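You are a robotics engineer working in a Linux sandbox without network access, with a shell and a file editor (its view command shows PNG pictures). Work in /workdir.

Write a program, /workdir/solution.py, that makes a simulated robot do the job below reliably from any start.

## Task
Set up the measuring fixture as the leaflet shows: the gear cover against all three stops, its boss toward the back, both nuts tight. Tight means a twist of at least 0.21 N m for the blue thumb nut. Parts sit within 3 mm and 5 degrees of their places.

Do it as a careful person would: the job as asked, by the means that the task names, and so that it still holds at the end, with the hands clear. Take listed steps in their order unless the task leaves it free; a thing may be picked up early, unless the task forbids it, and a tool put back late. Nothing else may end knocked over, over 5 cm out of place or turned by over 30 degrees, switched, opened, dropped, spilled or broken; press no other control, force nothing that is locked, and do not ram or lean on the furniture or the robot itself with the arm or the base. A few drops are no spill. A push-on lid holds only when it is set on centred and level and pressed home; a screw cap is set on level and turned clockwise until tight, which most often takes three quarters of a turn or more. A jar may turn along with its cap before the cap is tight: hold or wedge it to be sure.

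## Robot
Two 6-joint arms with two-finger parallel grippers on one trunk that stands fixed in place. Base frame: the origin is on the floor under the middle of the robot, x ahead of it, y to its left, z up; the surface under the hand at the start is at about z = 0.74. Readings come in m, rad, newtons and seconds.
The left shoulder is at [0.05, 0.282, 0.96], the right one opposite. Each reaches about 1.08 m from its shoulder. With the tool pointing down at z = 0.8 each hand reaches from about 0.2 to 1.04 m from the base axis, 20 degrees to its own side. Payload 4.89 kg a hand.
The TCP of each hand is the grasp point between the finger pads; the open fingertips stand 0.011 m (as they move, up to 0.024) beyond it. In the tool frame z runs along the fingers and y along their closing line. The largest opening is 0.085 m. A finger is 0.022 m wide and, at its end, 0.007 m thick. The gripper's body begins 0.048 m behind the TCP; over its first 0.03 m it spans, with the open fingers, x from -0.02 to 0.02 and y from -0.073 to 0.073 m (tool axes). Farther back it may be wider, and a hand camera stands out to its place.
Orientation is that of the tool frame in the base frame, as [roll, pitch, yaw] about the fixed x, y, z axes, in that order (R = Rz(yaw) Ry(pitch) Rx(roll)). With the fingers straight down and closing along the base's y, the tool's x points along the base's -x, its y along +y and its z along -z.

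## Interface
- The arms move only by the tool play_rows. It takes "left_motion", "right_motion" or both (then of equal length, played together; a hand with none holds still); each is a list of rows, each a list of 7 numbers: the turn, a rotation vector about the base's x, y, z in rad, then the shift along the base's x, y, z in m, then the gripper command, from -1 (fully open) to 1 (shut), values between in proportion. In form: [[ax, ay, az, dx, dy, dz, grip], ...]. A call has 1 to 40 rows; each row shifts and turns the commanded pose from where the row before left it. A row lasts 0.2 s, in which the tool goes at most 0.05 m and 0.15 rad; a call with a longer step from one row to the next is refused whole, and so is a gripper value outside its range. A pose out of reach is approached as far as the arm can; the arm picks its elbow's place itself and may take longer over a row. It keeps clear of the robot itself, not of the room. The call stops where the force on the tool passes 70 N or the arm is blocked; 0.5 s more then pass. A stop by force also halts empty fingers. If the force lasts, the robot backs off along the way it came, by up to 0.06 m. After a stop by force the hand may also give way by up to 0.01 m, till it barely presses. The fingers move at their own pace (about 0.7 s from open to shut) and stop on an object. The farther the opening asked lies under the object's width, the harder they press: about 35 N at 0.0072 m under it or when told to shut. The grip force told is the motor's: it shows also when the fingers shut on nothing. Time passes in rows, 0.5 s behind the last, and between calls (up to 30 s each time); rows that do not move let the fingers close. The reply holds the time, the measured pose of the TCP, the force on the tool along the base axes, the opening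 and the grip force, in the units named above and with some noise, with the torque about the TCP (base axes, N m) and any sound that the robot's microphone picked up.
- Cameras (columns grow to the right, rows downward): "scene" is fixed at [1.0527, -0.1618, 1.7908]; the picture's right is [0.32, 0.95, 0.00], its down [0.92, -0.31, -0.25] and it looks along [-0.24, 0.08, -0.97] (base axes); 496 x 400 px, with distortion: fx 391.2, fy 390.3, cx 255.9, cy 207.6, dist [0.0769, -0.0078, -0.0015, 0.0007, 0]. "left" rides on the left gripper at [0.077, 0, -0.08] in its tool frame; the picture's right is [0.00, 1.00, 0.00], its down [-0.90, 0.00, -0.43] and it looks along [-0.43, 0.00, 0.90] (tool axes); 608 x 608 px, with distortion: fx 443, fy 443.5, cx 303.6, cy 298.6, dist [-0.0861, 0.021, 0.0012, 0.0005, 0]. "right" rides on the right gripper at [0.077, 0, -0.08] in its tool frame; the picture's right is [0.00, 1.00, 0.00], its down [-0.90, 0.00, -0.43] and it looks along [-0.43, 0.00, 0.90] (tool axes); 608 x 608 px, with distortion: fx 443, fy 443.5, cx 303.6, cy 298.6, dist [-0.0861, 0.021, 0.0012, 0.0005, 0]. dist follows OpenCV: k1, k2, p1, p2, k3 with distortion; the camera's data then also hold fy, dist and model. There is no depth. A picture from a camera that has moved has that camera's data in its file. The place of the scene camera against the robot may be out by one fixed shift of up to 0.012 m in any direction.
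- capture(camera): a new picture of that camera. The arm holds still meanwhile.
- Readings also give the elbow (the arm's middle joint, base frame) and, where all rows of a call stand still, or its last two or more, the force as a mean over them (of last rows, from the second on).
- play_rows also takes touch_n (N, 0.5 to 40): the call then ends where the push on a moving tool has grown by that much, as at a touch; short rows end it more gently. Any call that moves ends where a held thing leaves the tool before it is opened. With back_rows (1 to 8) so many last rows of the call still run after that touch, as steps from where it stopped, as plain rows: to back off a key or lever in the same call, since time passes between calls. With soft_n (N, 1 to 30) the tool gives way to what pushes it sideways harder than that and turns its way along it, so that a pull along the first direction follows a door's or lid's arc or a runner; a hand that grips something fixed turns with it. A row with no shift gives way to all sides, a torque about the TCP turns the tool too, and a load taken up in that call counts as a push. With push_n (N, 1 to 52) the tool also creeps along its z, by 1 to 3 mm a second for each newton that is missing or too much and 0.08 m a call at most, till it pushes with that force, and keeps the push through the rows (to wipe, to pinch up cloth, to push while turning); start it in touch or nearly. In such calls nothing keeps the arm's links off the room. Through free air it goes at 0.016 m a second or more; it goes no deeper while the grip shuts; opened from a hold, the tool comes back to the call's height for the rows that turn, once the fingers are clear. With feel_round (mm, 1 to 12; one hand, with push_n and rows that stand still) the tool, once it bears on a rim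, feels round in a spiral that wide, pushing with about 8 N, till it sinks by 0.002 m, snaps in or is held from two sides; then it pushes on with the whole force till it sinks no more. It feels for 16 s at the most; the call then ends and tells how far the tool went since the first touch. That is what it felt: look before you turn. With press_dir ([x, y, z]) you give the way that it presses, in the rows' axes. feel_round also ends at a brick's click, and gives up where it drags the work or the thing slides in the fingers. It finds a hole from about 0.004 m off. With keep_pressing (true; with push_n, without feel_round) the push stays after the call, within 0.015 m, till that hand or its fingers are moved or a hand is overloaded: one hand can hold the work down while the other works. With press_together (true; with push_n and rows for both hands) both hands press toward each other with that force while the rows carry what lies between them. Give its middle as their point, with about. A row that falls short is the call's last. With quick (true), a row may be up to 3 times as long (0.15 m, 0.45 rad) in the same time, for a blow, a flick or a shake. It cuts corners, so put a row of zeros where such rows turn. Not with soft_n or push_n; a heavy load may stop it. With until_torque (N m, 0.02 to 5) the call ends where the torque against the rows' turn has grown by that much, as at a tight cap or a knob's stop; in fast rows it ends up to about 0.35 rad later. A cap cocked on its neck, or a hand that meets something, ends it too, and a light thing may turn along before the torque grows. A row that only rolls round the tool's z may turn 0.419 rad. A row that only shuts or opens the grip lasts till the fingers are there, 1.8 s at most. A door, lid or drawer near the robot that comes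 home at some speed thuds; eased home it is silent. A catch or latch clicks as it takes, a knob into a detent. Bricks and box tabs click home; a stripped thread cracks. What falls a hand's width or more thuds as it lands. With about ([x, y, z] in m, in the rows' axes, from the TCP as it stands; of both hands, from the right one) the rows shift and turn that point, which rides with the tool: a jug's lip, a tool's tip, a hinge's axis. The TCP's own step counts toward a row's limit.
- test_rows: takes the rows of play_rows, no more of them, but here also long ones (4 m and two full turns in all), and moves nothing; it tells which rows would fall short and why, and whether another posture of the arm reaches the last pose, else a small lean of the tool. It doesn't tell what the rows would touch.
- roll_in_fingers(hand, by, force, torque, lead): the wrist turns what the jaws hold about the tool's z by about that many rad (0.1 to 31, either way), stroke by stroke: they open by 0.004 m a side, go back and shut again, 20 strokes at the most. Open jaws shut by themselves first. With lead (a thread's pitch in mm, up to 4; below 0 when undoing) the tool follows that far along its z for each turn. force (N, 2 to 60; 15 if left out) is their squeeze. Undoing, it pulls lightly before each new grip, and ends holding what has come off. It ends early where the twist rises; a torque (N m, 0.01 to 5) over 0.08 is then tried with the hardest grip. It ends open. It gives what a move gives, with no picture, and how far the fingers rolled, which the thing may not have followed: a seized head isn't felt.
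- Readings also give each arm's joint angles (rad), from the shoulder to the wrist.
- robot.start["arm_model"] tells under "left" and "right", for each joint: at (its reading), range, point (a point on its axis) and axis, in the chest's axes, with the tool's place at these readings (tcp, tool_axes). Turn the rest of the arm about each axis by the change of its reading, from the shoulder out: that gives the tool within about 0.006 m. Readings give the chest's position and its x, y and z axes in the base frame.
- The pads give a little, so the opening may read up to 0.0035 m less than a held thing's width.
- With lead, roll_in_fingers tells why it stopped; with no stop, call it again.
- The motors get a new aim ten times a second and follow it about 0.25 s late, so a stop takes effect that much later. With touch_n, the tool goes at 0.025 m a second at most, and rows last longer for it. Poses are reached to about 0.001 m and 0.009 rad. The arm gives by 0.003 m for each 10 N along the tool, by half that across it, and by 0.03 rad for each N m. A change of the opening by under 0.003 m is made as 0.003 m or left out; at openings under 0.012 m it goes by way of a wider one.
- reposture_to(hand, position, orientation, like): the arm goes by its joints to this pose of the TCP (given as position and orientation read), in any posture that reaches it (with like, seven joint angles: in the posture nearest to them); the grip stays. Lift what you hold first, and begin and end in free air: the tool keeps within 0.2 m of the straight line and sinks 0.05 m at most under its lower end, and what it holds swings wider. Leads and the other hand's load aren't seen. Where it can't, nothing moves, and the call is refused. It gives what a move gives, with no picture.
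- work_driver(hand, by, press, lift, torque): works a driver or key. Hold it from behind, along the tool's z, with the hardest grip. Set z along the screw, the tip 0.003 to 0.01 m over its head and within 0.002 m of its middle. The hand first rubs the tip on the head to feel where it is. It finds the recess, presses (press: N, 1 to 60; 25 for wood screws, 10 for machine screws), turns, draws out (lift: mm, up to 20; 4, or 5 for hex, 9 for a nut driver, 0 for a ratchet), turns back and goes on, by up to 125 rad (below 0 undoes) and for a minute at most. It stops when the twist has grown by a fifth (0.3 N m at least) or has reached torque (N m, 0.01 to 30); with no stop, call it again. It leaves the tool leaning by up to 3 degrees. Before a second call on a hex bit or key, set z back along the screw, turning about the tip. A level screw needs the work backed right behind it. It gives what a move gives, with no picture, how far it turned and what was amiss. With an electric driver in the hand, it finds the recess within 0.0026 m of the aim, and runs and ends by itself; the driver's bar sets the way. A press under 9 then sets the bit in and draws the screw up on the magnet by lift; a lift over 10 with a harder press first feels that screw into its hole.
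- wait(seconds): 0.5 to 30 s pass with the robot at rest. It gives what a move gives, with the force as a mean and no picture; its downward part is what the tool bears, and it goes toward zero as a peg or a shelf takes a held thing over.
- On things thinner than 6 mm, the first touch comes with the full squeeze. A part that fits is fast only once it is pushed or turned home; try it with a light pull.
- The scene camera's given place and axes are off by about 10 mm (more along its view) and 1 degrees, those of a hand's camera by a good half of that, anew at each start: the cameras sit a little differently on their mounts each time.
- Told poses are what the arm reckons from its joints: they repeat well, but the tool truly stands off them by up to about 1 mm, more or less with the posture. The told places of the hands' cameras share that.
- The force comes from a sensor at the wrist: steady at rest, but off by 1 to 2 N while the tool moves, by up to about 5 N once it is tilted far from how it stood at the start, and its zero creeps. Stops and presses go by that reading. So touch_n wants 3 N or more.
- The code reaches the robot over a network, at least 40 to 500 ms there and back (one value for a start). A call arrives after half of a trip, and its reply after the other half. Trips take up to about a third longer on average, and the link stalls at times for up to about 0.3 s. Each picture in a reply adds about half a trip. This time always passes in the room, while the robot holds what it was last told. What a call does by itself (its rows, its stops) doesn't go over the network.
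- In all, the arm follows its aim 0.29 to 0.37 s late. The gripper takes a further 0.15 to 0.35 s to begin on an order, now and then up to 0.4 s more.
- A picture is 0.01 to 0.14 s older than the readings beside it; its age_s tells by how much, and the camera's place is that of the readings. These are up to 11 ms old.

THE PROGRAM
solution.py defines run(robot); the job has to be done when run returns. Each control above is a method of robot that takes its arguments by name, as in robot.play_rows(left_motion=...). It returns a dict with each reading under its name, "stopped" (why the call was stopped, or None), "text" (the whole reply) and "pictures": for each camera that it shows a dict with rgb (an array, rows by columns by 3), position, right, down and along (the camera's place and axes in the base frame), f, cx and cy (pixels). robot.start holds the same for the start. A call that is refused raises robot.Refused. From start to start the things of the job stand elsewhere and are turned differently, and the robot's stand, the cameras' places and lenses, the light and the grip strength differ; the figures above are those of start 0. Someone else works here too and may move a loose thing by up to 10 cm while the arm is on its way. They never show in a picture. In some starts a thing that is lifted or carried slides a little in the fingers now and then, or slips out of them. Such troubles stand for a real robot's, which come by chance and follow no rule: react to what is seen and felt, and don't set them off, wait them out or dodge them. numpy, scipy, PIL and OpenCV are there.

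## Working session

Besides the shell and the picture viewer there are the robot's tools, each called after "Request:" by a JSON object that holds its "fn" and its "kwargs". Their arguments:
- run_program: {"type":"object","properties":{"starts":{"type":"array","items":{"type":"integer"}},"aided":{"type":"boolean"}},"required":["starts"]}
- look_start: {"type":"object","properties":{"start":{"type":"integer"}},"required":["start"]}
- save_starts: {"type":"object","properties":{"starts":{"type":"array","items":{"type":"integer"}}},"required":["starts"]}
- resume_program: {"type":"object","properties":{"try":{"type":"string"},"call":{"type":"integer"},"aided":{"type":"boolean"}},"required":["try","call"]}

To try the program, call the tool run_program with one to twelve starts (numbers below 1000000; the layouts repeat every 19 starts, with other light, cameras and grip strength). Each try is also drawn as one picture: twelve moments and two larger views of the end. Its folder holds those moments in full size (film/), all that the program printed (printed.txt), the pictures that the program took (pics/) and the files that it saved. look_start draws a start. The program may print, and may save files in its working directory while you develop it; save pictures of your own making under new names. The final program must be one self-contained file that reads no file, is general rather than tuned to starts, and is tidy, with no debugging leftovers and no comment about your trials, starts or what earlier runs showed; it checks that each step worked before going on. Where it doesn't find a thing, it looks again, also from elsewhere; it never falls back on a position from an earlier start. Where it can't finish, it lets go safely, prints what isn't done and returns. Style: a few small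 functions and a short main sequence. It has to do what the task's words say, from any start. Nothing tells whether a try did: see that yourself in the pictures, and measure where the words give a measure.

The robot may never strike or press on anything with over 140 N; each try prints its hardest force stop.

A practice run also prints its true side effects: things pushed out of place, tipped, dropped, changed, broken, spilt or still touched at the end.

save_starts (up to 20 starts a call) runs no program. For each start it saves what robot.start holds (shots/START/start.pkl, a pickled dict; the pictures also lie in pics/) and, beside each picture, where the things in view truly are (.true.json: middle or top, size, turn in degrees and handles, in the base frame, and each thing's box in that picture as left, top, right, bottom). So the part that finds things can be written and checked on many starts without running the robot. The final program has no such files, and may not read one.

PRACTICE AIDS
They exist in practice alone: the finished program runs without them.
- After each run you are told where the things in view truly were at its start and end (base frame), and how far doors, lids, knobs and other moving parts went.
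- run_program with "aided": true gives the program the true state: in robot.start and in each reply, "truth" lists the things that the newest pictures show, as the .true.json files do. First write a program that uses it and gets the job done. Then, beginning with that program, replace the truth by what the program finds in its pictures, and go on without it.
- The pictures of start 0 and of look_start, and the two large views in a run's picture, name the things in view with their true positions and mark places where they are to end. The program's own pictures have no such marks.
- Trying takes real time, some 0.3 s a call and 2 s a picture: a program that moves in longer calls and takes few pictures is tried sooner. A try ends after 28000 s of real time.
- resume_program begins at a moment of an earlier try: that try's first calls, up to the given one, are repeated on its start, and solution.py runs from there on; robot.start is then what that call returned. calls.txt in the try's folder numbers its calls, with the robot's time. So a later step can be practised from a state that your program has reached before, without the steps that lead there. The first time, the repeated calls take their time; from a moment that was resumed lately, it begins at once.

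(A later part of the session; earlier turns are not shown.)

```bash
cd /workdir/dev && cat src/p6_world.py src/p7_plan.py
```

```text
# ---------------------------------------------------------------- the workplace

class World:
    """Both hands and all that is known of the plate, the leaflet and the parts."""

    def __init__(self, robot):
        self.robot = robot
        self.hands = [Hand(robot, "right"), Hand(robot, "left")]
        self.plate = self.leaflet = self.last_seen = None
        self.parts, self.doubt = [], 45
        self.setbacks, self.chance = 0, np.random.default_rng(0)

    def solids(self, without=None):
        found = placed(self.plate, KIT + leaflet_solids(self.leaflet, self.doubt))
        return found + [s for part in self.parts if part is not without for s in placed(part.frame, part.kind.solids)]

    def at(self, place):
        return apply(self.plate, np.array([place], float))[0]

    def missing(self, kind):
        return kind.count - sum(part.kind is kind for part in self.parts)

    def loose(self, kinds=KINDS):
        return [part for part in self.parts if part.kind in kinds and not part.place]

    def forget(self, part):
        self.parts.remove(part)
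        self.last_seen = part.middle

    def hand_for(self, spot):
        return min(self.hands, key=lambda h: norm(h.shoulder - spot) + 0.4 * norm(h.aim[:3, 3] - spot))

    def park(self, hands):
        for hand in hands:
            if norm(hand.aim[:3, 3] - hand.home[:3, 3]) > 20:
                hand.travel(hand.home, self.solids())

    def go(self, hand, target, load=(), without=None):
        self.park([other for other in self.hands if other is not hand])
        hand.travel(target, self.solids(without), load)

    def look(self, hand):
        """Take a picture and, once the plate is measured, tie the hand's pose to it."""
        view = hand.capture()
        if not self.doubt:
            tie_to_holes(view, self.plate)
        hand.bias += view.tool[:3, 3] - hand.tool()[:3, 3]
        hand.aim = view.tool
        return view

    def look_at(self, hand, spot, offset, twist=0):
        """Look at a spot from about that offset, turning the hand by about that twist on the way."""
        inward = unit((hand.shoulder - spot) * (1, 1, 0))
        eyes = spot + offset + np.outer([0, 50, 100, 160, 220], inward)
        tools = np.concatenate([frame(eye, aligning(Z, spot - eye)) @ turned(Z, circle(24)) for eye in eyes])
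        tools = tools @ inv(CAMERA_MOUNT)
        rolls = Arm(hand, np.concatenate([tools, [hand.aim]])).roll
        cost = (strain(hand, tools, WIDEST, self.solids()) + np.repeat(np.arange(len(eyes)), 24)
                + 2 * np.abs(np.abs(rolls[:-1] - rolls[-1]) - twist))
        if not np.isfinite(cost.min()):
            return []
        self.go(hand, tools[cost.argmin()])
        if hand.grip > -1:
            hand.set_opening(WIDEST)
        return [self.look(hand)]

    def look_twice(self, hand, spot, height=350):
        """Two pictures of a spot, one from either side; after setbacks, from other sides."""
        angle = self.chance.normal(0, 0.25 * self.setbacks)
        side = np.array([np.sin(angle), np.cos(angle), 0]) * np.copysign(90, hand.aim[1, 3] - spot[1])
        return [view for s in (side, -side) for view in self.look_at(hand, spot, s + (-30, 0, height))]


def find_workplace(world):
    """Lift the hands clear, and find the plate and the leaflet in the scene camera's picture."""
    for hand in world.hands:
        hand.play(hand.rows([shifted(hand.aim, Z * max(0, hand.home[2, 3] - hand.aim[2, 3])), hand.home]))
    for _ in range(3):
        view = View(world.robot.capture(camera="scene")["pictures"]["scene"])
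        world.plate = find_plate(view, frame((800, 0, PLATE_Z)), 300, 0.5)
        if world.plate is not None:
            before_plate = world.plate @ frame((-180, 0, TABLE_Z - PLATE_Z))
            world.leaflet = inv(world.plate) @ find_leaflet([view], before_plate, (80, 220), 5, 0.2)
            return
    raise Mishap("the plate is not in view")


PLATE_VIEWS = ((-40, 0, 330), 0), ((0, -80, 230), 1.4), ((80, 30, 230), 1.4), ((-80, 40, 220), 1.4)
KIT_SPOTS = [(-90, -250), (80, -250)], [(-20, 270)]
SEARCH_SPOTS = [(x, y, -10) for x in (-130, 30, 190) for y in (-450, -250, 0, 250, 450)]


def survey(world):
    """Measure the plate and the hands' cameras against each other, and find the leaflet and the parts."""
    views = []
    for hand, spots in zip(world.hands, KIT_SPOTS):
        for offset, twist in PLATE_VIEWS:
            for view in world.look_at(hand, world.at((0, 0, 0)), offset, twist):
                views.append(view)
                seen = find_plate(view, world.plate, 60, 0.05)
                if seen is not None:
                    view.holes = find_holes(view, seen)
                    world.plate, world.doubt = calibrate(views, world.plate, world.hands), 18
        for x, y in spots:
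            views += world.look_twice(hand, world.at((x, y, -10)))
    for view in views:
        view.holes = find_holes(view, world.plate)
    world.plate, world.doubt = calibrate(views, world.plate, world.hands), 0
    for view in views:
        tie_to_holes(view, world.plate)
    world.leaflet = inv(world.plate) @ find_leaflet(views, world.plate @ world.leaflet, (26, 14), 2, 0.04)
    take_stock(world, views)


def ground_gap(world, kind, where):
    """How far a part is above the kit; a shank that stands in a hole doesn't count."""
    where = inv(world.plate) @ where
    in_hole = where[2, 2] > 0.95 and norm(np.vstack([HOLES, RACK_HOLES]) - where[:3, 3], axis=1).min() < 5
    points = apply(where, np.vstack([corners(solid) for solid in (kind.body if in_hole else kind.solids)]))
    beyond = np.array([np.abs(points - solid.frame[:3, 3]) - solid.half for solid in KIT if not solid.round])
    tops = np.array([[solid.frame[2, 3] + solid.half[2]] for solid in KIT if not solid.round])
    return (points[:, 2] - tops)[(beyond[..., :2] < -2.5).all(-1)].min(initial=np.inf)


def settled(world, kind, where):
    """The frame in which a part seen there rests on the kit; None if it would be sunk into it."""
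    for option in (where, where @ kind.twin) if kind.shank else (where,):
        gap = ground_gap(world, kind, option)
        if abs(gap) < 3.5:
            return shifted(option, -gap * Z)
    return where if ground_gap(world, kind, where) > -6 else None


def showing(world, part, views):
    """The views that show at least half of a part's outline."""
    def points(view, blockers):
        return len(outline(view, part.kind.pieces, part.frame, blockers)[0])

    return [view for view in views if points(view, world.solids(part)) > max(15, points(view, []) / 2)]


def take_stock(world, views):
    """Forget the loose parts that these pictures show to be gone, and find those that are missing."""
    for part in world.loose():
        shown = showing(world, part, views)
        if shown and refine(part.kind, part.frame, shown, world.solids(part), STEADY)[1] < 0.4:
            world.forget(part)
    for kind in KINDS:
        for part in find_parts(kind, world.missing(kind), views, world.parts, world.solids()):
            dbg('found', kind.name, part.middle - world.plate[:3, 3], part.frame[:3, 2], round(part.fit[0], 2), part.fit[1], round(ground_gap(world, kind, part.frame), 1))  # DEV
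            part.frame = settled(world, kind, part.frame)
            if part.frame is not None:
                world.parts.append(part)


def search(world, kind):
    """Look for the missing parts of a kind, from where one was last seen outward."""
    last = world.at((0, -250, 0)) if world.last_seen is None else world.last_seen
    spots = sorted((world.at(spot) for spot in SEARCH_SPOTS), key=lambda spot: norm(spot - last))
    views = []
    for spot in [np.append(last[:2], PLATE_Z - 10), *spots]:
        if not world.missing(kind):
            return
        views = views[-4:] + world.look_twice(world.hand_for(spot), spot, 300)
        take_stock(world, views)


def check(world, part, views, slack=STEADY):
    """Correct a part's frame by close pictures. It is a mishap if it isn't there, or lies the other way round."""
    kind, blockers = part.kind, world.solids(part)
    where, fit = refine(kind, part.frame, views, blockers, slack)
    rec('check', world, views[0], part, part.frame, where, fit)  # DEV
    dbg('check', kind.name, round(fit, 2), len(views), where[:3, 3] - part.frame[:3, 3], np.degrees(turn_between(part.frame, where)))  # DEV
    if fit < 0.4:
        world.forget(part)
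        raise Mishap(f"a {kind.name} is not where it was")
    part.frame = where
    if kind.shank and not part.place:
        as_known, reverse = (mark_shown(kind, w, views, blockers) for w in (where, where @ kind.twin))
        if reverse > as_known + 1.6:
            part.frame = where @ kind.twin
            raise Mishap(f"a {kind.name} lies the other way round")


# ---------------------------------------------------------------- planning

Plan = namedtuple("Plan", "cost part hand grasp hold opening goal")
HOVER, RELEASE, PEG_DROP, REGRASP = 45, 8, 4, 8
SKEWS = np.array([(0, 0, 0)] + [(size * np.cos(a), 0, size * np.sin(a)) for size in (0.2, 0.4, 0.6) for a in circle(8)])


def stroke_cost(hand, tools, width, opening, others, own):
    """The worst strain in coming down on a part with open fingers, and in shutting them."""
    cost = np.zeros(len(tools))
    for height, gap, solids in [(0, width, others)] + [(h, opening, others + own) for h in (0, HOVER, 10, 24)]:
        free = np.isfinite(cost)
        if free.any():
            cost[free] = np.maximum(cost[free], strain(hand, shifted(tools[free], height * Z), gap, solids))
    return cost


def tool_choices(kind, where):
    """The tool's frames by grasp and by turn about a round part's axis."""
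    turns = turned(Z, circle(24 if kind.round else 1))
    return where @ turns @ np.array([grasp.frame for grasp in kind.grasps])[:, None]


def grasp_costs(world, part, where, tools, clearance):
    """The costs by hand, grasp and choice of the tool's frame, with the part in that frame."""
    widths = np.array([grasp.width for grasp in part.kind.grasps])
    others, own = world.solids(part), placed(where, part.kind.solids)
    costs = np.zeros((len(world.hands), *tools.shape[:2]))
    for width in set(widths):
        for cost, hand in zip(costs, world.hands):
            row, opening = tools[widths == width].reshape(-1, 4, 4), min(WIDEST, width + clearance)
            cost[widths == width] = stroke_cost(hand, row, width, opening, others, own).reshape(-1, tools.shape[1])
    return costs


def place_costs(world, part, goals):
    """The costs by goal, hand and grasp. An upright peg may be let go just above its seat."""
    goals = [shifted(goal, Z * PEG_DROP * (bool(part.kind.shank) and goal[2, 2] > 0.9)) for goal in goals]
    return np.array([grasp_costs(world, part, g, tool_choices(part.kind, g), RELEASE).min(-1) for g in goals])


def plan_pick(world, part, goals, onward, thorough):
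    """The cheapest way to take a part up, given what each grasp costs from there on, by goal and hand.

    Askew fingers turn a clamp as they shut. After setbacks, chance leads to other grasps.
    """
    tools, clearances = tool_choices(part.kind, part.frame), (14, 8)
    extra = np.array([[grasp.cost] for grasp in part.kind.grasps])
    if thorough and part.kind is CLAMP:
        tools, clearances = tools @ frame(18 * Z, SKEWS) @ frame(-18 * Z), (14, 8, 30)
        extra = extra + np.outer([max(grasp.width, 22) for grasp in CLAMP.grasps], norm(SKEWS, axis=1))
    picks = np.stack([grasp_costs(world, part, part.frame, tools, c) + extra for c in clearances], -1)
    total = onward + picks.min((2, 3)) + world.chance.uniform(0, 3 * world.setbacks, picks.shape[:2])
    p, h, g = np.unravel_index(total.argmin(), total.shape)
    t, c = np.unravel_index(picks[h, g].argmin(), picks[h, g].shape)
    grasp = part.kind.grasps[g]
    return Plan(total.min(), part, world.hands[h], grasp, inv(part.frame) @ tools[g, t],
                min(WIDEST, grasp.width + clearances[c]), goals[p])


def spare_places(world, part):
    """Free places for setting the part down: its spare seats, and roomy spots in both hands' reach."""
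    kind, others = part.kind, world.solids(part)
    places = [p for p in (world.plate @ seat for seat in kind.seats)
              if gaps(moved_balls(p, part_balls(kind)), others[len(KIT):]).min() > 6]
    spots = apply(world.plate, grid(range(-120, 121, 10), range(-320, 321, 10)).reshape(-1, 3) + BOARD_Z * Z)
    room = gaps(np.c_[spots, np.full(len(spots), kind.radius)], others[2:], 40)
    merit = np.where(room > 4, room, -1e3) - np.max([norm(spots - h.shoulder, axis=1) for h in world.hands], 0) / 8
    for _ in range(7):
        spot = spots[merit.argmax()]
        for posture in kind.stable:
            posture = posture @ frame(-kind.middle)
            lowest = apply(posture, np.vstack(kind.pieces))[:, 2].min()
            headings = circle(1 if kind.round and posture[2, 2] > 0.99 else 8)
            places += [frame(spot - lowest * Z, angle * Z) @ posture for angle in headings]
        merit[(norm(spots - spot, axis=1) < 110) | (room <= 4)] = -np.inf
        if not np.isfinite(merit.max()):
            break
    return places


def plan_move(world, part, goal, thorough):
    """The best next move of a part toward its goal: straight there or, if thorough, by way of spare places."""
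    goals = [goal] + (spare_places(world, part) if thorough else [])
    costs = place_costs(world, part, goals)
    onward, regrasp = costs[:1], REGRASP + np.array([grasp.cost for grasp in part.kind.grasps])
    for _ in range(3):
        from_spare = (costs[1:] + regrasp + onward.min(0)).min((1, 2), keepdims=True)
        onward = np.concatenate([costs[:1], costs[1:] + from_spare])
    return plan_pick(world, part, goals, onward, thorough)


def in_the_way(world, part, where):
    """The other parts that this one would meet in being lifted from that frame, or lowered to it."""
    balls = moved_balls(shifted(where, np.outer(range(4, HOVER, 6), Z)), part_balls(part.kind))
    return [other for other in world.parts
            if other is not part and gaps(balls, placed(other.frame, other.kind.solids)).min() < -4]


def plan_aside(world, parts):
    """Take the uppermost of these parts, or what lies on that, to a spare place."""
    part = max(parts, key=lambda p: p.middle[2])
    above = [other for other in in_the_way(world, part, part.frame) if other.middle[2] > part.middle[2]]
    if above:
        return plan_aside(world, above)
    if part.tight:
        raise Mishap("a tight nut is in the way")
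    goals = spare_places(world, part)
    return plan_pick(world, part, goals, place_costs(world, part, goals), True)


def on_plate(world, part):
    return (np.abs(apply(inv(world.plate), part.middle[None])[0, :2]) < (68, 110)).all()


def next_move(world, kind, goal):
    """The next move for getting a part of that kind to the goal; it may be one that makes room."""
    loose = world.loose([kind])
    loose = [part for part in loose if on_plate(world, part)] or loose
    for thorough, limit in ((False, 2 * REGRASP), (True, np.inf)):
        plan = min((plan_move(world, part, goal, thorough) for part in loose), key=lambda p: p.cost, default=None)
        if plan and plan.cost < limit:
            others = in_the_way(world, plan.part, plan.part.frame) + in_the_way(world, plan.part, plan.goal)
            return plan_aside(world, others) if others else plan
    wanted = [goal[:3, 3]] + [part.middle for part in loose]
    near = [other for other in world.loose() if other not in loose
            and norm(wanted - other.middle, axis=1).min() < kind.radius + other.kind.radius + 25]
    return plan_aside(world, near) if near and loose else None
```

```bash
cd /workdir/dev && cat src/p8_act.py src/p9_main.py; cat t_cr.py
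```

```text
# ---------------------------------------------------------------- moving a part

def pick_up(world, plan):
    """Grasp the part. Returns its frame in the tool's."""
    hand, part = plan.hand, plan.part
    hand.set_opening(plan.opening)
    world.go(hand, shifted(part.frame @ plan.hold, HOVER * Z))
    check(world, part, [world.look(hand)])
    tool = part.frame @ plan.hold
    hand.play(hand.rows([shifted(tool, (HOVER - 5) * Z), tool], 5), touch_n=6)
    short = hand.aim[:3, 3] - tool[:3, 3]
    if norm(short) < 3.5:
        hand.set_opening(0)
        if hand.holds(plan.grasp.width):
            return shifted(inv(plan.grasp.frame), -short @ tool[:3, :3] * (1, 0, 1))
    world.forget(part)
    release(hand, plan.opening)
    raise Mishap(f"the fingers did not get hold of a {part.kind.name}")


def see_held(world, hand, part, held):
    """The held part's frame in the tool's, as the hand's camera shows it: as it was, or slid in the fingers."""
    view = world.look(hand)
    pads = view.tool @ frame(15 * Z)

    def fitted(slide, slack):
        guess = pads @ slide @ frame(-15 * Z) @ held
        return refine(part.kind, guess, [view], world.solids(part), slack, view.tool)

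    where, fit = fitted(frame(), HELD)
    if fit < 0.65:
        slides = [frame(z * Z, turn * Y) for z in (0, -5, 5, 10) for turn in (0, -0.25, 0.25)]
        slid, better = max((fitted(slide, SLID) for slide in slides), key=lambda pair: pair[1])
        where, fit = (slid, better) if better > fit + 0.15 else (where, fit)
    rec('held', world, view, part, view.tool @ held, where, fit)  # DEV
    dbg('held', part.kind.name, round(fit, 2), (inv(view.tool) @ where @ inv(held) @ frame(15 * Z))[:3, 3] - 15 * Z, np.degrees(turn_between(held, inv(view.tool) @ where)))  # DEV
    return inv(view.tool) @ where if fit > 0.35 else held


def placing_tool(world, plan, held):
    """The tool's frame that brings the held part to its goal, by the best turn of a round one."""
    kind, hand = plan.part.kind, plan.hand
    tools = plan.goal @ turned(Z, circle(24 if kind.round else 1)) @ inv(held)
    cost = stroke_cost(hand, shifted(tools, PEG_DROP * Z), plan.grasp.width, plan.grasp.width + RELEASE,
                       world.solids(plan.part), [])
    if not np.isfinite(cost.min()):
        raise Mishap(f"the {kind.name} can't be put down as it is held")
    return tools[(cost + [0.4 * norm(turn_between(hand.aim, tool)) for tool in tools]).argmin()]


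def lower(plan, tool):
    """Lower the held part to its goal, feeling for the hole if it meets a rim. Returns whether it got there."""
    hand, kind = plan.hand, plan.part.kind

    def height():
        if not hand.holds(plan.grasp.width):
            raise Mishap(f"the {kind.name} slipped out")
        return hand.tool()[2, 3] - tool[2, 3]

    hand.play(hand.rows([shifted(tool, (kind.depth + 6) * Z), shifted(tool, -1.5 * Z)], 3.5), touch_n=6)
    dbg('lowered', round(height(), 1))  # DEV
    if 5 < height() < kind.depth + 3 and kind is not COVER and plan.goal[2, 2] > 0.99:
        hand.play(hand.rows([hand.aim] * 3), push_n=10, feel_round=4, press_dir=[0, 0, -1])
        hand.aim = hand.tool()
        dbg('felt', hand.aim[:3, 3] - tool[:3, 3])  # DEV
        if 2 < height() < kind.depth - 2:
            hand.move(shifted(hand.aim, -(height() + 1) * Z), 3.5, touch_n=10)
    return height() < 5


def put_down(world, plan, held):
    """Carry the held part to its goal, look how it sits in the fingers, and lower it there."""
    hand, kind, tries = plan.hand, plan.part.kind, 0
    above = (kind.depth + 18) * Z
    while tries < 6:
        load = moved_balls(held, part_balls(kind))
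        world.go(hand, shifted(placing_tool(world, plan, held), above), [load], plan.part)
        held = see_held(world, hand, plan.part, held)
        tool = placing_tool(world, plan, held)
        if norm(shifted(tool, above)[:3, 3] - hand.aim[:3, 3]) > 6 or norm(turn_between(tool, hand.aim)) > 0.1:
            tries += 1
        elif lower(plan, tool):
            return
        else:
            tries += 2
            hand.move(shifted(hand.aim, Z * (tool[2, 3] + above[2] - hand.aim[2, 3])))
    raise Mishap(f"the {kind.name} does not go into its place")


def release(hand, opening):
    hand.set_opening(opening)
    hand.move(shifted(hand.aim, HOVER * Z), 15)


def put_back(world, plan, origin, held):
    """Set a part that can't be placed down where it came from."""
    hand = plan.hand
    try:
        world.go(hand, shifted(origin, HOVER * Z), [moved_balls(held, part_balls(plan.part.kind))], plan.part)
    finally:
        if hand.holds(plan.grasp.width):
            hand.move(shifted(hand.aim, Z * (origin[2, 3] - 2 - hand.aim[2, 3])), 4, touch_n=5)
            release(hand, plan.grasp.width + RELEASE)


def carry(world, plan):
    hand, part = plan.hand, plan.part
    dbg('PLAN', part.kind.name, hand.side, round(plan.cost, 1), plan.grasp.width, plan.opening, (part.frame @ plan.hold)[:3, 2], plan.goal[:3, 3] - world.plate[:3, 3])  # DEV
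    held = pick_up(world, plan)
    origin, part.place = hand.aim, None
    try:
        put_down(world, plan, held)
    except Mishap:
        world.forget(part)
        if hand.holds(plan.grasp.width):
            put_back(world, plan, origin, held)
        world.last_seen = hand.aim[:3, 3]
        raise
    part.frame = plan.goal
    release(hand, plan.grasp.width + RELEASE)
    check(world, part, [world.look(hand)])


# ---------------------------------------------------------------- pushing a part

def plan_push(world, part, spot, direction):
    """The cost, hand and tool's frame for coming down with shut fingers at a spot and pushing on from there."""
    tips = np.array([pinch(0, PAD * np.sin(tilt), tilt, 0) for tilt in (0, 0.15, 0.3, 0.45)])
    tools = (frame(spot) @ turned(Z, np.arctan2(direction[1], direction[0]) + circle(8))[:, None] @ tips).reshape(-1, 4, 4)
    costs = np.array([np.maximum(stroke_cost(hand, tools, 0, 0, world.solids(), []),
                                 strain(hand, shifted(tools, 20 * direction), 0, world.solids(part)))
                      + norm(hand.aim[:3, 3] - spot) / 200 + 1 - np.abs(tools[:, :3, 1] @ direction)
                      + [0.3 * norm(turn_between(hand.aim, tool)) for tool in tools] for hand in world.hands])
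    h, t = np.unravel_index(costs.argmin(), costs.shape)
    return costs.min(), world.hands[h], tools[t]


def push(world, part, spot, direction, way):
    """Push a part gently, from a spot beside it, by that way at most."""
    cost, hand, tool = plan_push(world, part, spot, direction)
    if not np.isfinite(cost):
        raise Mishap(f"no room for pushing the {part.kind.name}")
    world.go(hand, shifted(tool, 30 * Z))
    hand.set_opening(0)
    world.look(hand)
    if not hand.move(tool, 5, touch_n=6):
        hand.move(shifted(tool, way * direction), way / 39.9, touch_n=4)
    dbg('pushed', round((hand.aim[:3, 3] - tool[:3, 3]) @ direction, 1), hand.read('force'))  # DEV
    back = hand.aim[:3, 3] + direction * min(0, direction @ (tool[:3, 3] - hand.aim[:3, 3]))
    hand.play(hand.rows(shifted(tool, back - tool[:3, 3] + np.outer((0, HOVER), Z)), 12))


# ---------------------------------------------------------------- tightening a nut

PITCH, NUT_WIDTH, STEP = 1.25, 28, 0.11
SEATED, TIGHT, FIRM = 0.15, 0.25, 0.38      # N m: the nut touches, is tight with a margin, has had enough


def plan_stroke(world, nut, axis):
    """The hand and the tool's frames for the longest clockwise stroke about the stud."""
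    angles, best = -np.arange(0, 4 * np.pi, STEP), (0, None, None)
    for hand in world.hands:
        for grasp in deep_grasps(NUT_WIDTH, 44.5, (0, 8, -8, 16, -16, 24, -24, 32, -32)):
            tools = axis @ turned(Z, angles) @ grasp.frame
            free = np.isfinite(stroke_cost(hand, tools, NUT_WIDTH, NUT_WIDTH + RELEASE, world.solids(nut), []))
            free &= Arm(hand, tools).spare > 4
            for first, last in np.flatnonzero(np.diff(np.r_[0, free, 0])).reshape(-1, 2):
                merit = (last - first) / (1 + 2 * grasp.cost) - norm(hand.aim[:3, 3] - axis[:3, 3]) / 200
                best = max(best, (merit, hand, tools[first:last]), key=lambda option: option[0])
    if best[0] < 3:
        raise Mishap("no room for turning the nut")
    lead = np.linspace(1, 0, len(best[2])) * len(best[2]) * STEP * PITCH / (2 * np.pi)
    return best[1], shifted(best[2], np.outer(lead, Z))


def twist(hand, axis):
    """The torque on the tool about the stud."""
    lever = (hand.tool()[:3, 3] - axis[:3, 3]) / 1000
    return (hand.read("torque") + np.cross(lever, hand.read("force")))[2]


def turn_rows(hand, stroke, last):
    first = np.argmin([norm(turn_between(tool, hand.aim)) for tool in stroke])
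    steps = np.linspace(first, last, int(abs(last - first) + 3) // 4 + 1).round().astype(int)
    return hand.rows(stroke[steps[1:]], swing=0.445)


def regrip(hand, stroke, axis):
    """Let go of the nut and take it again at the stroke's start. Returns the twist read with open fingers."""
    rows = hand.grip_rows(NUT_WIDTH + RELEASE) + turn_rows(hand, stroke, 0) + hand.rows([stroke[0]] * 3)
    hand.play(rows, quick=True)
    zero = twist(hand, axis)
    hand.set_opening(0)
    if not hand.holds(NUT_WIDTH - 0.5):
        raise Mishap("the nut is not between the fingers")
    return zero


def pull_tight(hand, stroke, axis):
    """Turn on bit by bit while the nut resists. Returns whether it is tight.

    Weak fingers slip round the nut's lobes, so the twist counts at its peak.
    """
    twists = []
    while len(twists) < 60 and max(twists, default=SEATED) > SEATED / 1.5:
        zero = regrip(hand, stroke, axis)
        for tool in stroke[1:16]:
            hand.move(tool)
            twists.append(twist(hand, axis) - zero)
            if max(twists) > max(TIGHT, FIRM - 0.004 * len(twists)):
                dbg('twists', round(zero, 2), hand.read('gripper_force'), np.array(twists))  # DEV
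                return True
    dbg('twists', round(zero, 2), hand.read('gripper_force'), np.array(twists))  # DEV
    return False


def screw_down(hand, stroke, axis):
    """Run the nut down in quick strokes until it touches the clamp, and pull it tight."""
    for _ in range(int(50 / STEP / len(stroke)) + 2):
        regrip(hand, stroke, axis)
        touched = hand.play(turn_rows(hand, stroke, len(stroke) - 1), quick=True, until_torque=SEATED)
        if touched: dbg('seated after', _, np.argmin([norm(turn_between(tool, hand.aim)) for tool in stroke]), len(stroke))  # DEV
        if touched and pull_tight(hand, stroke, axis):
            return
    raise Mishap("the nut does not get tight")


def tighten(world, nut):
    axis = world.plate @ frame(nut.place.frame[:3, 3] * (1, 1, 0))
    hand, stroke = plan_stroke(world, nut, axis)
    dbg('stroke', hand.side, len(stroke) * STEP, stroke[0][:3, 2])  # DEV
    hand.set_opening(NUT_WIDTH + RELEASE)
    world.go(hand, shifted(stroke[0], HOVER * Z))
    check(world, nut, [world.look(hand)])
    try:
        if hand.move(stroke[0], 5, touch_n=6):
            raise Mishap("something is in the way beside the nut")
        screw_down(hand, stroke, axis)
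        nut.frame, nut.tight = axis @ frame(40 * Z), True
    finally:
        release(hand, NUT_WIDTH + RELEASE)


# ---------------------------------------------------------------- the job

@dataclass(eq=False)
class Place:
    """Where the leaflet shows a part, in the plate's frame, and how far off it may be in millimetres and radians."""
    kind: Kind
    name: str
    frame: np.ndarray
    reach: float = 4
    swing: float = np.inf


PEG_PLACES = [Place(kind, name, frame(hole(name))) for kind, names in ((REST, RESTS), (STOP, STOPS))
              for name in names]
COVER_PLACE = Place(COVER, "the rests", frame((-3, -2.5, 18), np.pi / 2 * Z), 10, 0.12)
CLAMP_PLACES = [Place(CLAMP, name, frame(hole(name), heading * Z), 2.5, 0.045)
                for name, heading in zip(STUDS, (np.pi / 2, -np.pi / 2))]
NUT_PLACES = [Place(NUT, name, frame(hole(name) + 47.5 * Z)) for name in STUDS[::-1]]
Push = namedtuple("Push", "spot direction stops")       # the spot is in the cover's frame
SIDEWAYS, BACKWARD = Push((72, 13, 3), -Y, STOPS[:1]), Push((4, -56, 3), -X, STOPS[1:])


def is_at(world, part, place, leeway=1.0):
    off = inv(world.plate @ place.frame) @ part.frame
    return (part.kind is place.kind and norm(off[:2, 3]) < leeway * place.reach and -10 < off[2, 3] < leeway * 3
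            and off[2, 2] > np.cos(leeway * 0.08) and abs(np.arctan2(off[1, 0], off[0, 0])) < leeway * place.swing)


def advance(world, place):
    """Make one move toward filling a place. Where none is found, the parts have to be looked at anew."""
    plan = next_move(world, place.kind, world.plate @ place.frame)
    if not plan or not np.isfinite(plan.cost):
        for part in world.loose([place.kind]):
            world.forget(part)
        raise Mishap(f"no {place.kind.name} can be taken up")
    carry(world, plan)


def bring(world, place):
    """Get a part to that place, unless one is there already. Returns the part."""
    for _ in range(14):
        search(world, place.kind)
        for part in world.parts:
            if part.place is not place and is_at(world, part, place):
                part.place, world.setbacks = place, 0
            if part.place is place:
                return part
        if not world.loose([place.kind]):
            break
        try:
            advance(world, place)
        except Mishap:
            dbg('MISHAP', sys.exc_info()[1])  # DEV
            world.setbacks += 1
    raise Mishap(f"no {place.kind.name} could be brought to {place.name}")


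def inspect(world):
    """Measure from above whether the placed parts are still at their places, the uppermost first."""
    search(world, COVER)
    spot = world.at((0, 0, 20))
    views = world.look_twice(world.hand_for(spot), spot, 210)
    for part in sorted((p for p in world.parts if p.place), key=lambda p: -KINDS.index(p.kind)):
        shown = showing(world, part, views)
        if shown:
            check(world, part, shown, PLACED)
        if not is_at(world, part, part.place, 1.6):
            part.place = None
            raise Mishap(f"a {part.kind.name} has left its place")


def gap_to(world, cover, stops):
    """The widest gap between the cover and these stops."""
    heads = np.array([(*world.at(hole(name) + 24 * Z), 8) for name in stops])
    return gaps(heads, placed(cover.frame, COVER.solids), 30).max()


def seat_cover(world):
    """Lay the cover on the rests, and push it until it touches all three stops. Once clamped, it is only checked."""
    cover, clamped = bring(world, COVER_PLACE), any(part.tight for part in world.parts)
    for _ in range(4):
        dbg('gaps', np.array([gap_to(world, cover, [name]) for name in STOPS]))  # DEV
        if gap_to(world, cover, STOPS) < (1.0 if clamped else 0.4):
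            return
        if clamped:
            break
        for spot, direction, stops in (SIDEWAYS, BACKWARD, SIDEWAYS):
            gap, direction = gap_to(world, cover, stops), world.plate[:3, :3] @ direction
            push(world, cover, apply(cover.frame, np.array([spot]))[0], direction, 23 + gap)
            cover.frame = shifted(cover.frame, (gap + 0.7) * direction)
        inspect(world)
    raise Mishap("the cover does not stay against the stops")


def assemble(world):
    """Each step passes over what is done already, so the whole can be begun again after a mishap."""
    for place in PEG_PLACES:
        bring(world, place)
    inspect(world)
    seat_cover(world)
    for place in CLAMP_PLACES:
        bring(world, place)
    nuts = [bring(world, place) for place in NUT_PLACES]
    inspect(world)
    seat_cover(world)
    for nut in nuts:
        if not nut.tight:
            tighten(world, nut)
    inspect(world)
    seat_cover(world)


def persist(step, world, tries):
    for left in reversed(range(tries)):
        try:
            return step(world)
        except Mishap:
            dbg('RESTART', sys.exc_info()[1])  # DEV
            world.setbacks += 1
            if not left:
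                raise


def undone(world):
    places = PEG_PLACES + [COVER_PLACE] + CLAMP_PLACES + NUT_PLACES
    taken = [part.place for part in world.parts if part.tight or part.kind is not NUT]
    return ", ".join(f"{place.kind.name} at {place.name}" for place in places if place not in taken)


def run(robot):
    world = World(robot)
    try:
        persist(find_workplace, world, 3)
        persist(survey, world, 2)
        persist(assemble, world, 5)
    except Mishap as mishap:
        print(f"Not finished: {mishap}. Not done: {undone(world) or 'the last check'}.")
    with suppress(Mishap):
        if world.plate is not None:
            world.park(world.hands)
from t_hv import *
def clamp_creases(b=0.25,R=5.1):
    profile = np.array([(-38+b, 0, b), (-22-b, 0, b), (-22-b, 0, 30+b), (34-b, 0, 30+b), (34-b, 0, 40-b), (-38+b, 0, 40-b)])
    side=(11-b)*Y
    lines = [(p - side, p + side) for p in profile]
    lines += [(p + s, q + s) for p, q in zip(profile, np.roll(profile, 1, 0)) for s in (-side, side)]
    chains = [np.linspace(a, b, int(norm(b - a))) for a, b in lines]
    chains += [np.array([(R * np.cos(a), R * np.sin(a), z) for a in circle(32)]) for z in (30, 40)]
    return np.concatenate([np.stack([chain[:-1], chain[1:]], 1) for chain in chains])
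CREASES=clamp_creases()
def crease_scores(view, trials, blur):
    where = trials[len(trials) // 2]
    points, eye = CREASES.mean(1), apply(inv(where), view.eye[None])[0]
    in_hole = np.maximum(*[norm(p[:, :2], axis=1) for p in (points, points + (eye - points) * 10 / abs(eye[2] - 30))]) < 5.2
    shown = ((in_hole | ~hidden(eye, points, CLAMP.body)) & ~hidden(eye, points, placed(inv(where), fingers(view)))
             & view.inside(view.project(apply(where, points))))
    pixels = view.project(apply(where, CREASES[shown]))
    normals = unit(pixels[:, 1] - pixels[:, 0]) @ [[0, -1], [1, 0]]
    crowding = np.exp(-norm(pixels[:, :1] - pixels[:, 0], axis=2) ** 2 / 12).sum(1)
    gradient = blur * np.dstack(np.gradient(cv2.GaussianBlur(np.log(view.grey + 20), None, blur))[::-1])
    slopes = sample(gradient, view.project(apply(trials, CREASES[shown].mean(1))))
    return (np.sqrt(np.abs((slopes * normals).sum(2)).clip(0, CL)) - BASE) @ (1 / crowding)
PR,CL,BASE=0.6,0.15,0.14
def fit_creases(view, guess):
    pads = view.tool @ frame(15 * Z)
    def slid(x):
        return pads @ frame(x[..., :3], 0.025 * x[..., 3:] * Y) @ inv(pads) @ guess
    def best(trials, blur):
        scores = crease_scores(view, slid(trials), blur) - PR * np.log1p(norm(trials * (1, 1, 1, 1), axis=1)) * 2
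        return scores.max(), trials[scores.argmax()]
    def lattice(*ranges):
        return np.stack(np.meshgrid(*ranges), -1).reshape(-1, 4)
    _, x = max((best(lattice(range(-8, 9), [0], range(-5, 12), [turn]), 2) for turn in range(-20, 21)), key=lambda p: p[0])
    for blur, step in ((1.5, 0.5), (1, 0.25), (1, 0.1)):
        score, x = best(x + step * lattice(*[range(-3, 4)] * 4), blur)
    return slid(x), x, score
def sight(d):
    r=apply(inv(d['guess']),d['view'].eye[None])[0]-40*Z
    return np.degrees(np.arccos(r[2]/norm(r)))
if __name__=='__main__':
    t=time.time(); tiles=[]
    import multiprocessing as mp
    def job(i): return fit_creases(D[i]['view'],D[i]['guess'])
    for d,i in zip(D,range(999)):
        d['new'],x,fit=job(i); d['x']=x; d['nf']=fit
        e=inv(d['result'])@d['new']; d['diff']=apply(e,np.array([[0,0,30.]]))[0]-30*Z; d['turn']=np.degrees(rv(e)[1])
    print((time.time()-t)/len(D))
    F=[d for d in D if d['first']]
    print('median x',np.median([d['x'] for d in F],0),'median diff',np.median([d['diff'] for d in F],0),'mad',np.median(np.abs([d['diff'] for d in F]),0),'fit',np.percentile([d['nf'] for d in D],[0,5,25,50]))
    sel=[d for d in D if (norm(d['diff'][:2])>1.3 or abs(d['turn'])>3) and sight(d)<70]
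    for d in sel: print(d['run'],d['n'],d['first'],f"{sight(d):.0f} {d['fit']:.2f} {d['nf']:.2f}",d['x'],d['diff'],round(d['turn'],1))
    pickle.dump({(d['run'],d['n']):(d['diff'],sight(d),d['x']) for d in D},open('newfit.pkl','wb'))
    k=int(sys.argv[1]) if len(sys.argv)>1 else 0
    mont([tile(d,[d['new'],d['result']],f"{d['nf']:.0f}") for d in sel[k:k+14]],7,'a.png',1)
```

```bash
cd /workdir/dev && cat t_hv.py; echo ------; cat t_plan.py; echo ------; cat lib.py; echo ------; cat hooks.py; echo -----; cat exp_full.py; echo ----; cat build.py; ls
```

```text
from lib import *
D=pickle.load(open('held.pkl','rb'))
for d in D: d['view'].rgb=d['view'].rgb.astype(np.float32); d['view'].grey=d['view'].rgb.mean(2)
def tile(d,wheres,label=''):
    v=d['view']; im=(255*(v.rgb[...,::-1]/255)**0.6).astype(np.uint8).copy()
    for w,c in zip(wheres,((0,255,0),(0,0,255))):
        for s in CLAMP.body:
            for q in v.project(apply(w,corners(s))): cv2.circle(im,tuple(q.round().astype(int)),2,c,-1)
        for q in v.project(apply(w,np.array([(5*np.cos(a),5*np.sin(a),40) for a in circle(10)]))): cv2.circle(im,tuple(q.round().astype(int)),1,c,-1)
    im=im[168:608,164:444].copy(); cv2.putText(im,f"{d['run'][1:].replace('_start','/')} {d['n']} {label}",(3,14),0,.5,(0,0,255),1); return im
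if __name__=='__main__':
    sel=[d for d in D if d['first'] and (d['fit']<.6 or d['run'] in ('014_start29','014_start30'))]
    print(len(sel)); mont([tile(d,[d['guess']],f"{d['fit']:.2f}") for d in sel[-14:]],7,'a.png',1)
------
from t_dry import *
W=pickle.load(open('worlds.pkl','rb'))
PLACES=PEG_PLACES+[COVER_PLACE]+CLAMP_PLACES+NUT_PLACES
def mk(i):
    w=World(Fake(i)); w.plate,w.leaflet,P=W[i]; w.doubt=0; w.parts=[Part(KINDS[k],F) for k,F in P]; return w
tilt=lambda F: round(np.degrees(np.arccos(np.clip(-F[2,2],-1,1))))
def fill(w,place):
    out=''
    for _ in range(5):
        p=next_move(w,place.kind,w.plate@place.frame)
        if not p or not np.isfinite(p.cost): return out+f' [NO {place.kind.name}]'
        out+=' .' if p.cost<6 else f" {p.part.kind.name[:4]}:{p.hand.side[0]}{p.cost:.0f}({tilt(p.part.frame@p.hold)}>{tilt(p.goal@p.grasp.frame)})"
        p.part.frame=p.goal
        if is_at(w,p.part,place): p.part.place=place; return out
    return out+' [LOOP]'
if __name__=='__main__':
  for i in map(int,sys.argv[1:]) if len(sys.argv)>1 else sorted(W):
    w=mk(i); t=time.time(); out=''.join(fill(w,p) for p in PLACES)
    for n in w.parts:
        if n.kind is NUT and n.place:
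            h,s=plan_stroke(w,n,w.plate@frame(n.place.frame[:3,3]*(1,1,0))); out+=f' | {h.side[0]}{len(s)}/{tilt(s[0])}'
    print(i,f'{time.time()-t:.0f}s',out,flush=True)
------
import glob, pickle, json, sys, time
import numpy as np
np.set_printoptions(precision=2, suppress=True, linewidth=200)
sys.path.insert(0,'/workdir/dev')
from mont import mont
SRC=''.join(open(f).read() for f in sorted(glob.glob('/workdir/dev/src/p*.py')))
open('/workdir/dev/main.py','w').write(SRC)
from main import *
import main as _m; _m.dbg=lambda *a: None
def start(i): return pickle.load(open(f'/workdir/shots/{i}/start.pkl','rb'))
def truth(i): return json.load(open(f'/workdir/shots/{i}/pics/000_scene.true.json'))['things']
PLATES={0:(785,10),1:(885,110),2:(835,-90),3:(785,60),4:(785,10),5:(785,-40),6:(785,10),7:(785,10),8:(785,-90),9:(785,60),10:(785,110),11:(785,110),12:(885,110),13:(785,10),14:(785,10),15:(785,10),16:(785,10),17:(885,60),18:(785,10)}
def yawof(F): return np.degrees(np.arctan2(F[1,0],F[0,0]))
import re, os
class H:
    def __init__(s,side): s.side=side; s.mount=np.eye(4); s.w=85
    def opening(s): return s.w
def load(run):
    """-> hands, scene views, hand views (with .n call number)"""
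    d=f'/workdir/runs/{run}'; log=pickle.load(open(d+'/log.pkl','rb')); hs={k:H(k) for k in('right','left')}; S=[];V=[]; last=None
    files=[f for f in sorted(glob.glob(d+'/pics/*.png'),key=lambda f:int(os.path.basename(f).split('_')[0])) if not os.path.basename(f).startswith('000')]
    files=files[len(files)-sum(x[1]=='capture' for x in log):]
    for n,name,kw,rep in log:
        if name=='capture':
            c=kw['camera']; P=dict(rep['picture']); f=files.pop(0); assert c in f; P['rgb']=cv2.imread(f)[...,::-1]
            v=View(P,hs.get(c)); v.n=n; v.file=f; v.P=P; v.last=last; v.state=rep.get('state'); (S if c=='scene' else V).append(v)
        else:
            last=rep
            for h in hs: hs[h].w=rep[h+'_grip_width']*1000
    return list(hs.values()),S,V
def rv(F): return Rotation.from_matrix(F[:3,:3]).as_rotvec()
SURVEYS={**{i:f'009_start{i}' for i in (0,1,3,12)},**{i:f'010_start{i}' for i in (2,4,5,6,7,8,11,15,16,17)}}
NAMES={'sh':REST,'ta':STOP,'ge':COVER,'st':CLAMP,'bl':NUT}
CENTRE={REST:(0,0,3),STOP:(0,0,9),COVER:(0,0,14),CLAMP:(-2,0,20),NUT:(0,0,8.5)}
def anchor(v,P):
    v.holes=find_holes(v,P)
    if len(v.holes[0])>=3:
        c=lambda x: v.camera@frame(x[:3],.003*x[3:])
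        v.camera=c(least_squares(lambda x:np.r_[x,2*hole_errors(v,P,c(x)).ravel()],np.zeros(6),loss='soft_l1').x)
def surveyed(i):
    hs,S,V=load(SURVEYS[i]); P0=frame((*PLATES[i],764))
    for k,v in enumerate(V):
        if k in (0,1,2,3,8,9,10,11): v.holes=find_holes(v,find_plate(v,P0,30,0.05))
    P=calibrate(V,P0,hs)
    for v in V: v.holes=find_holes(v,P)
    P=calibrate(V,P,hs)
    for v in V: anchor(v,P)
    Ps=find_plate(S[0],frame((800,0,764)),300,.5); L=inv(Ps)@find_leaflet(S[:1],Ps@frame((-180,0,-24)),(80,220),5,.2); L=inv(P)@find_leaflet(V,P@L,(26,14),2,.04)
    return hs,S,V,P,L
def draw(v,parts,col=(0,255,0),scale=1):
    im=v.rgb[...,::-1].astype(np.uint8).copy()
    if scale!=1: im=cv2.resize(im,None,fx=scale,fy=scale,interpolation=cv2.INTER_CUBIC)
    for p in parts:
        for pcs,c in ((p.kind.pieces,col),([corners(p.kind.mark)] if p.kind.mark else [],(255,0,255))):
            if pcs:
                pts,_=outline(v,pcs,p.frame,[])
                for q in v.project(apply(p.frame,pts)): cv2.circle(im,tuple(((q+.5)*scale-.5).round().astype(int)),scale//2,c,-1)
    return im
------


# ================================================================ DEV HOOKS
import pickle as _pickle, time as _time, traceback as _tb
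np.set_printoptions(precision=2, suppress=True, linewidth=200)
_LOG = []
_TRACE = open('trace.txt', 'w')
def dbg(*a):
    print(*a, file=_TRACE, flush=True)
class _Spy:
    def __init__(s, robot):
        s._r = robot; s.start = robot.start; s.Refused = robot.Refused; s.n = 0
    def __getattr__(s, name):
        def call(**kw):
            rep = getattr(s._r, name)(**kw); s.n += 1
            slim = {k: v for k, v in rep.items() if k not in ('text', 'pictures')}
            if name == 'capture':
                P = rep['pictures'][kw['camera']]; slim['picture'] = {k: v for k, v in P.items() if k != 'rgb'}
                dbg(f'#{s.n} capture', kw['camera'])
            else:
                h = 'left' if 'left_motion' in kw or kw.get('hand') == 'left' else 'right'
                extra = {k: v for k, v in rep.items() if not k.startswith(('left_', 'right_', 'chest', 'text', 'clock', 'pictures', 'truth', 'stopped', 'right joints', 'left joints'))}
                dbg(f'#{s.n} t={rep["clock"]}', h[0], len(kw.get(h + '_motion', [])), {k: v for k, v in kw.items() if 'motion' not in k and v} or '', 'p', np.array(rep[h + '_position']) * 1000, 'F', rep[h + '_force'], rep[h + '_torque'], 'w', round(rep[h + '_grip_width'] * 1000, 1), (rep['stopped'] or '')[:110], extra or '')
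            _LOG.append((s.n, name, kw, slim))
            return rep
        return call
def _save():
    _pickle.dump(_LOG, open('log.pkl', 'wb'))
_REC = []
def rec(tag, world, view, part, guess, result, fit):
    _REC.append(dict(tag=tag, n=world.robot.n, kind=KINDS.index(part.kind), camera=view.camera, mount=view.hand.mount, opening=view.opening, guess=guess, result=result, fit=fit,
                     plate=world.plate, leaflet=world.leaflet, parts=[(KINDS.index(p.kind), p.frame) for p in world.parts if p is not part]))
    _pickle.dump(_REC, open('rec.pkl', 'wb'))
-----
_run = run
def run(robot):
    try: _run(_Spy(robot))
    except Exception: print(_tb.format_exc()[-300:]); dbg(_tb.format_exc())
    _save()
----
import glob, sys
src=''.join(open(f).read() for f in sorted(glob.glob('/workdir/dev/src/p*.py')))
if len(sys.argv)==1: src=''.join(l for l in src.splitlines(True) if '# DEV' not in l)
for f in sys.argv[1:]: src+=open('/workdir/dev/'+f).read()
open('/workdir/solution.py','w').write(src)
print(len(src.splitlines()),'lines')
a.png
a.txt
b.png
b.txt
base.py
build.py
c.png
cal0.py
cal1.py
cal_cam.pkl
cal_tcp.pkl
col.py
exp_full.py
exp_nut.py
exp_survey.py
held.pkl
hooks.py
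lib.py
m1.py
m2.py
m3.py
main.py
meas.py
mont.py
newfit.pkl
src
src_v1
src_v2
t0.png
t1.png
t_cal.py
t_clamp.py
t_clamp2.py
t_cr.py
t_dry.py
t_gap.py
t_gap2.py
t_held.py
t_held0.py
t_hv.py
t_leaf.py
t_pics.py
t_plan.py
t_scene.py
t_scene2.py
t_see.py
t_set.py
t_show.py
t_sum.py
t_twin.py
t_why.py
worlds.pkl
```

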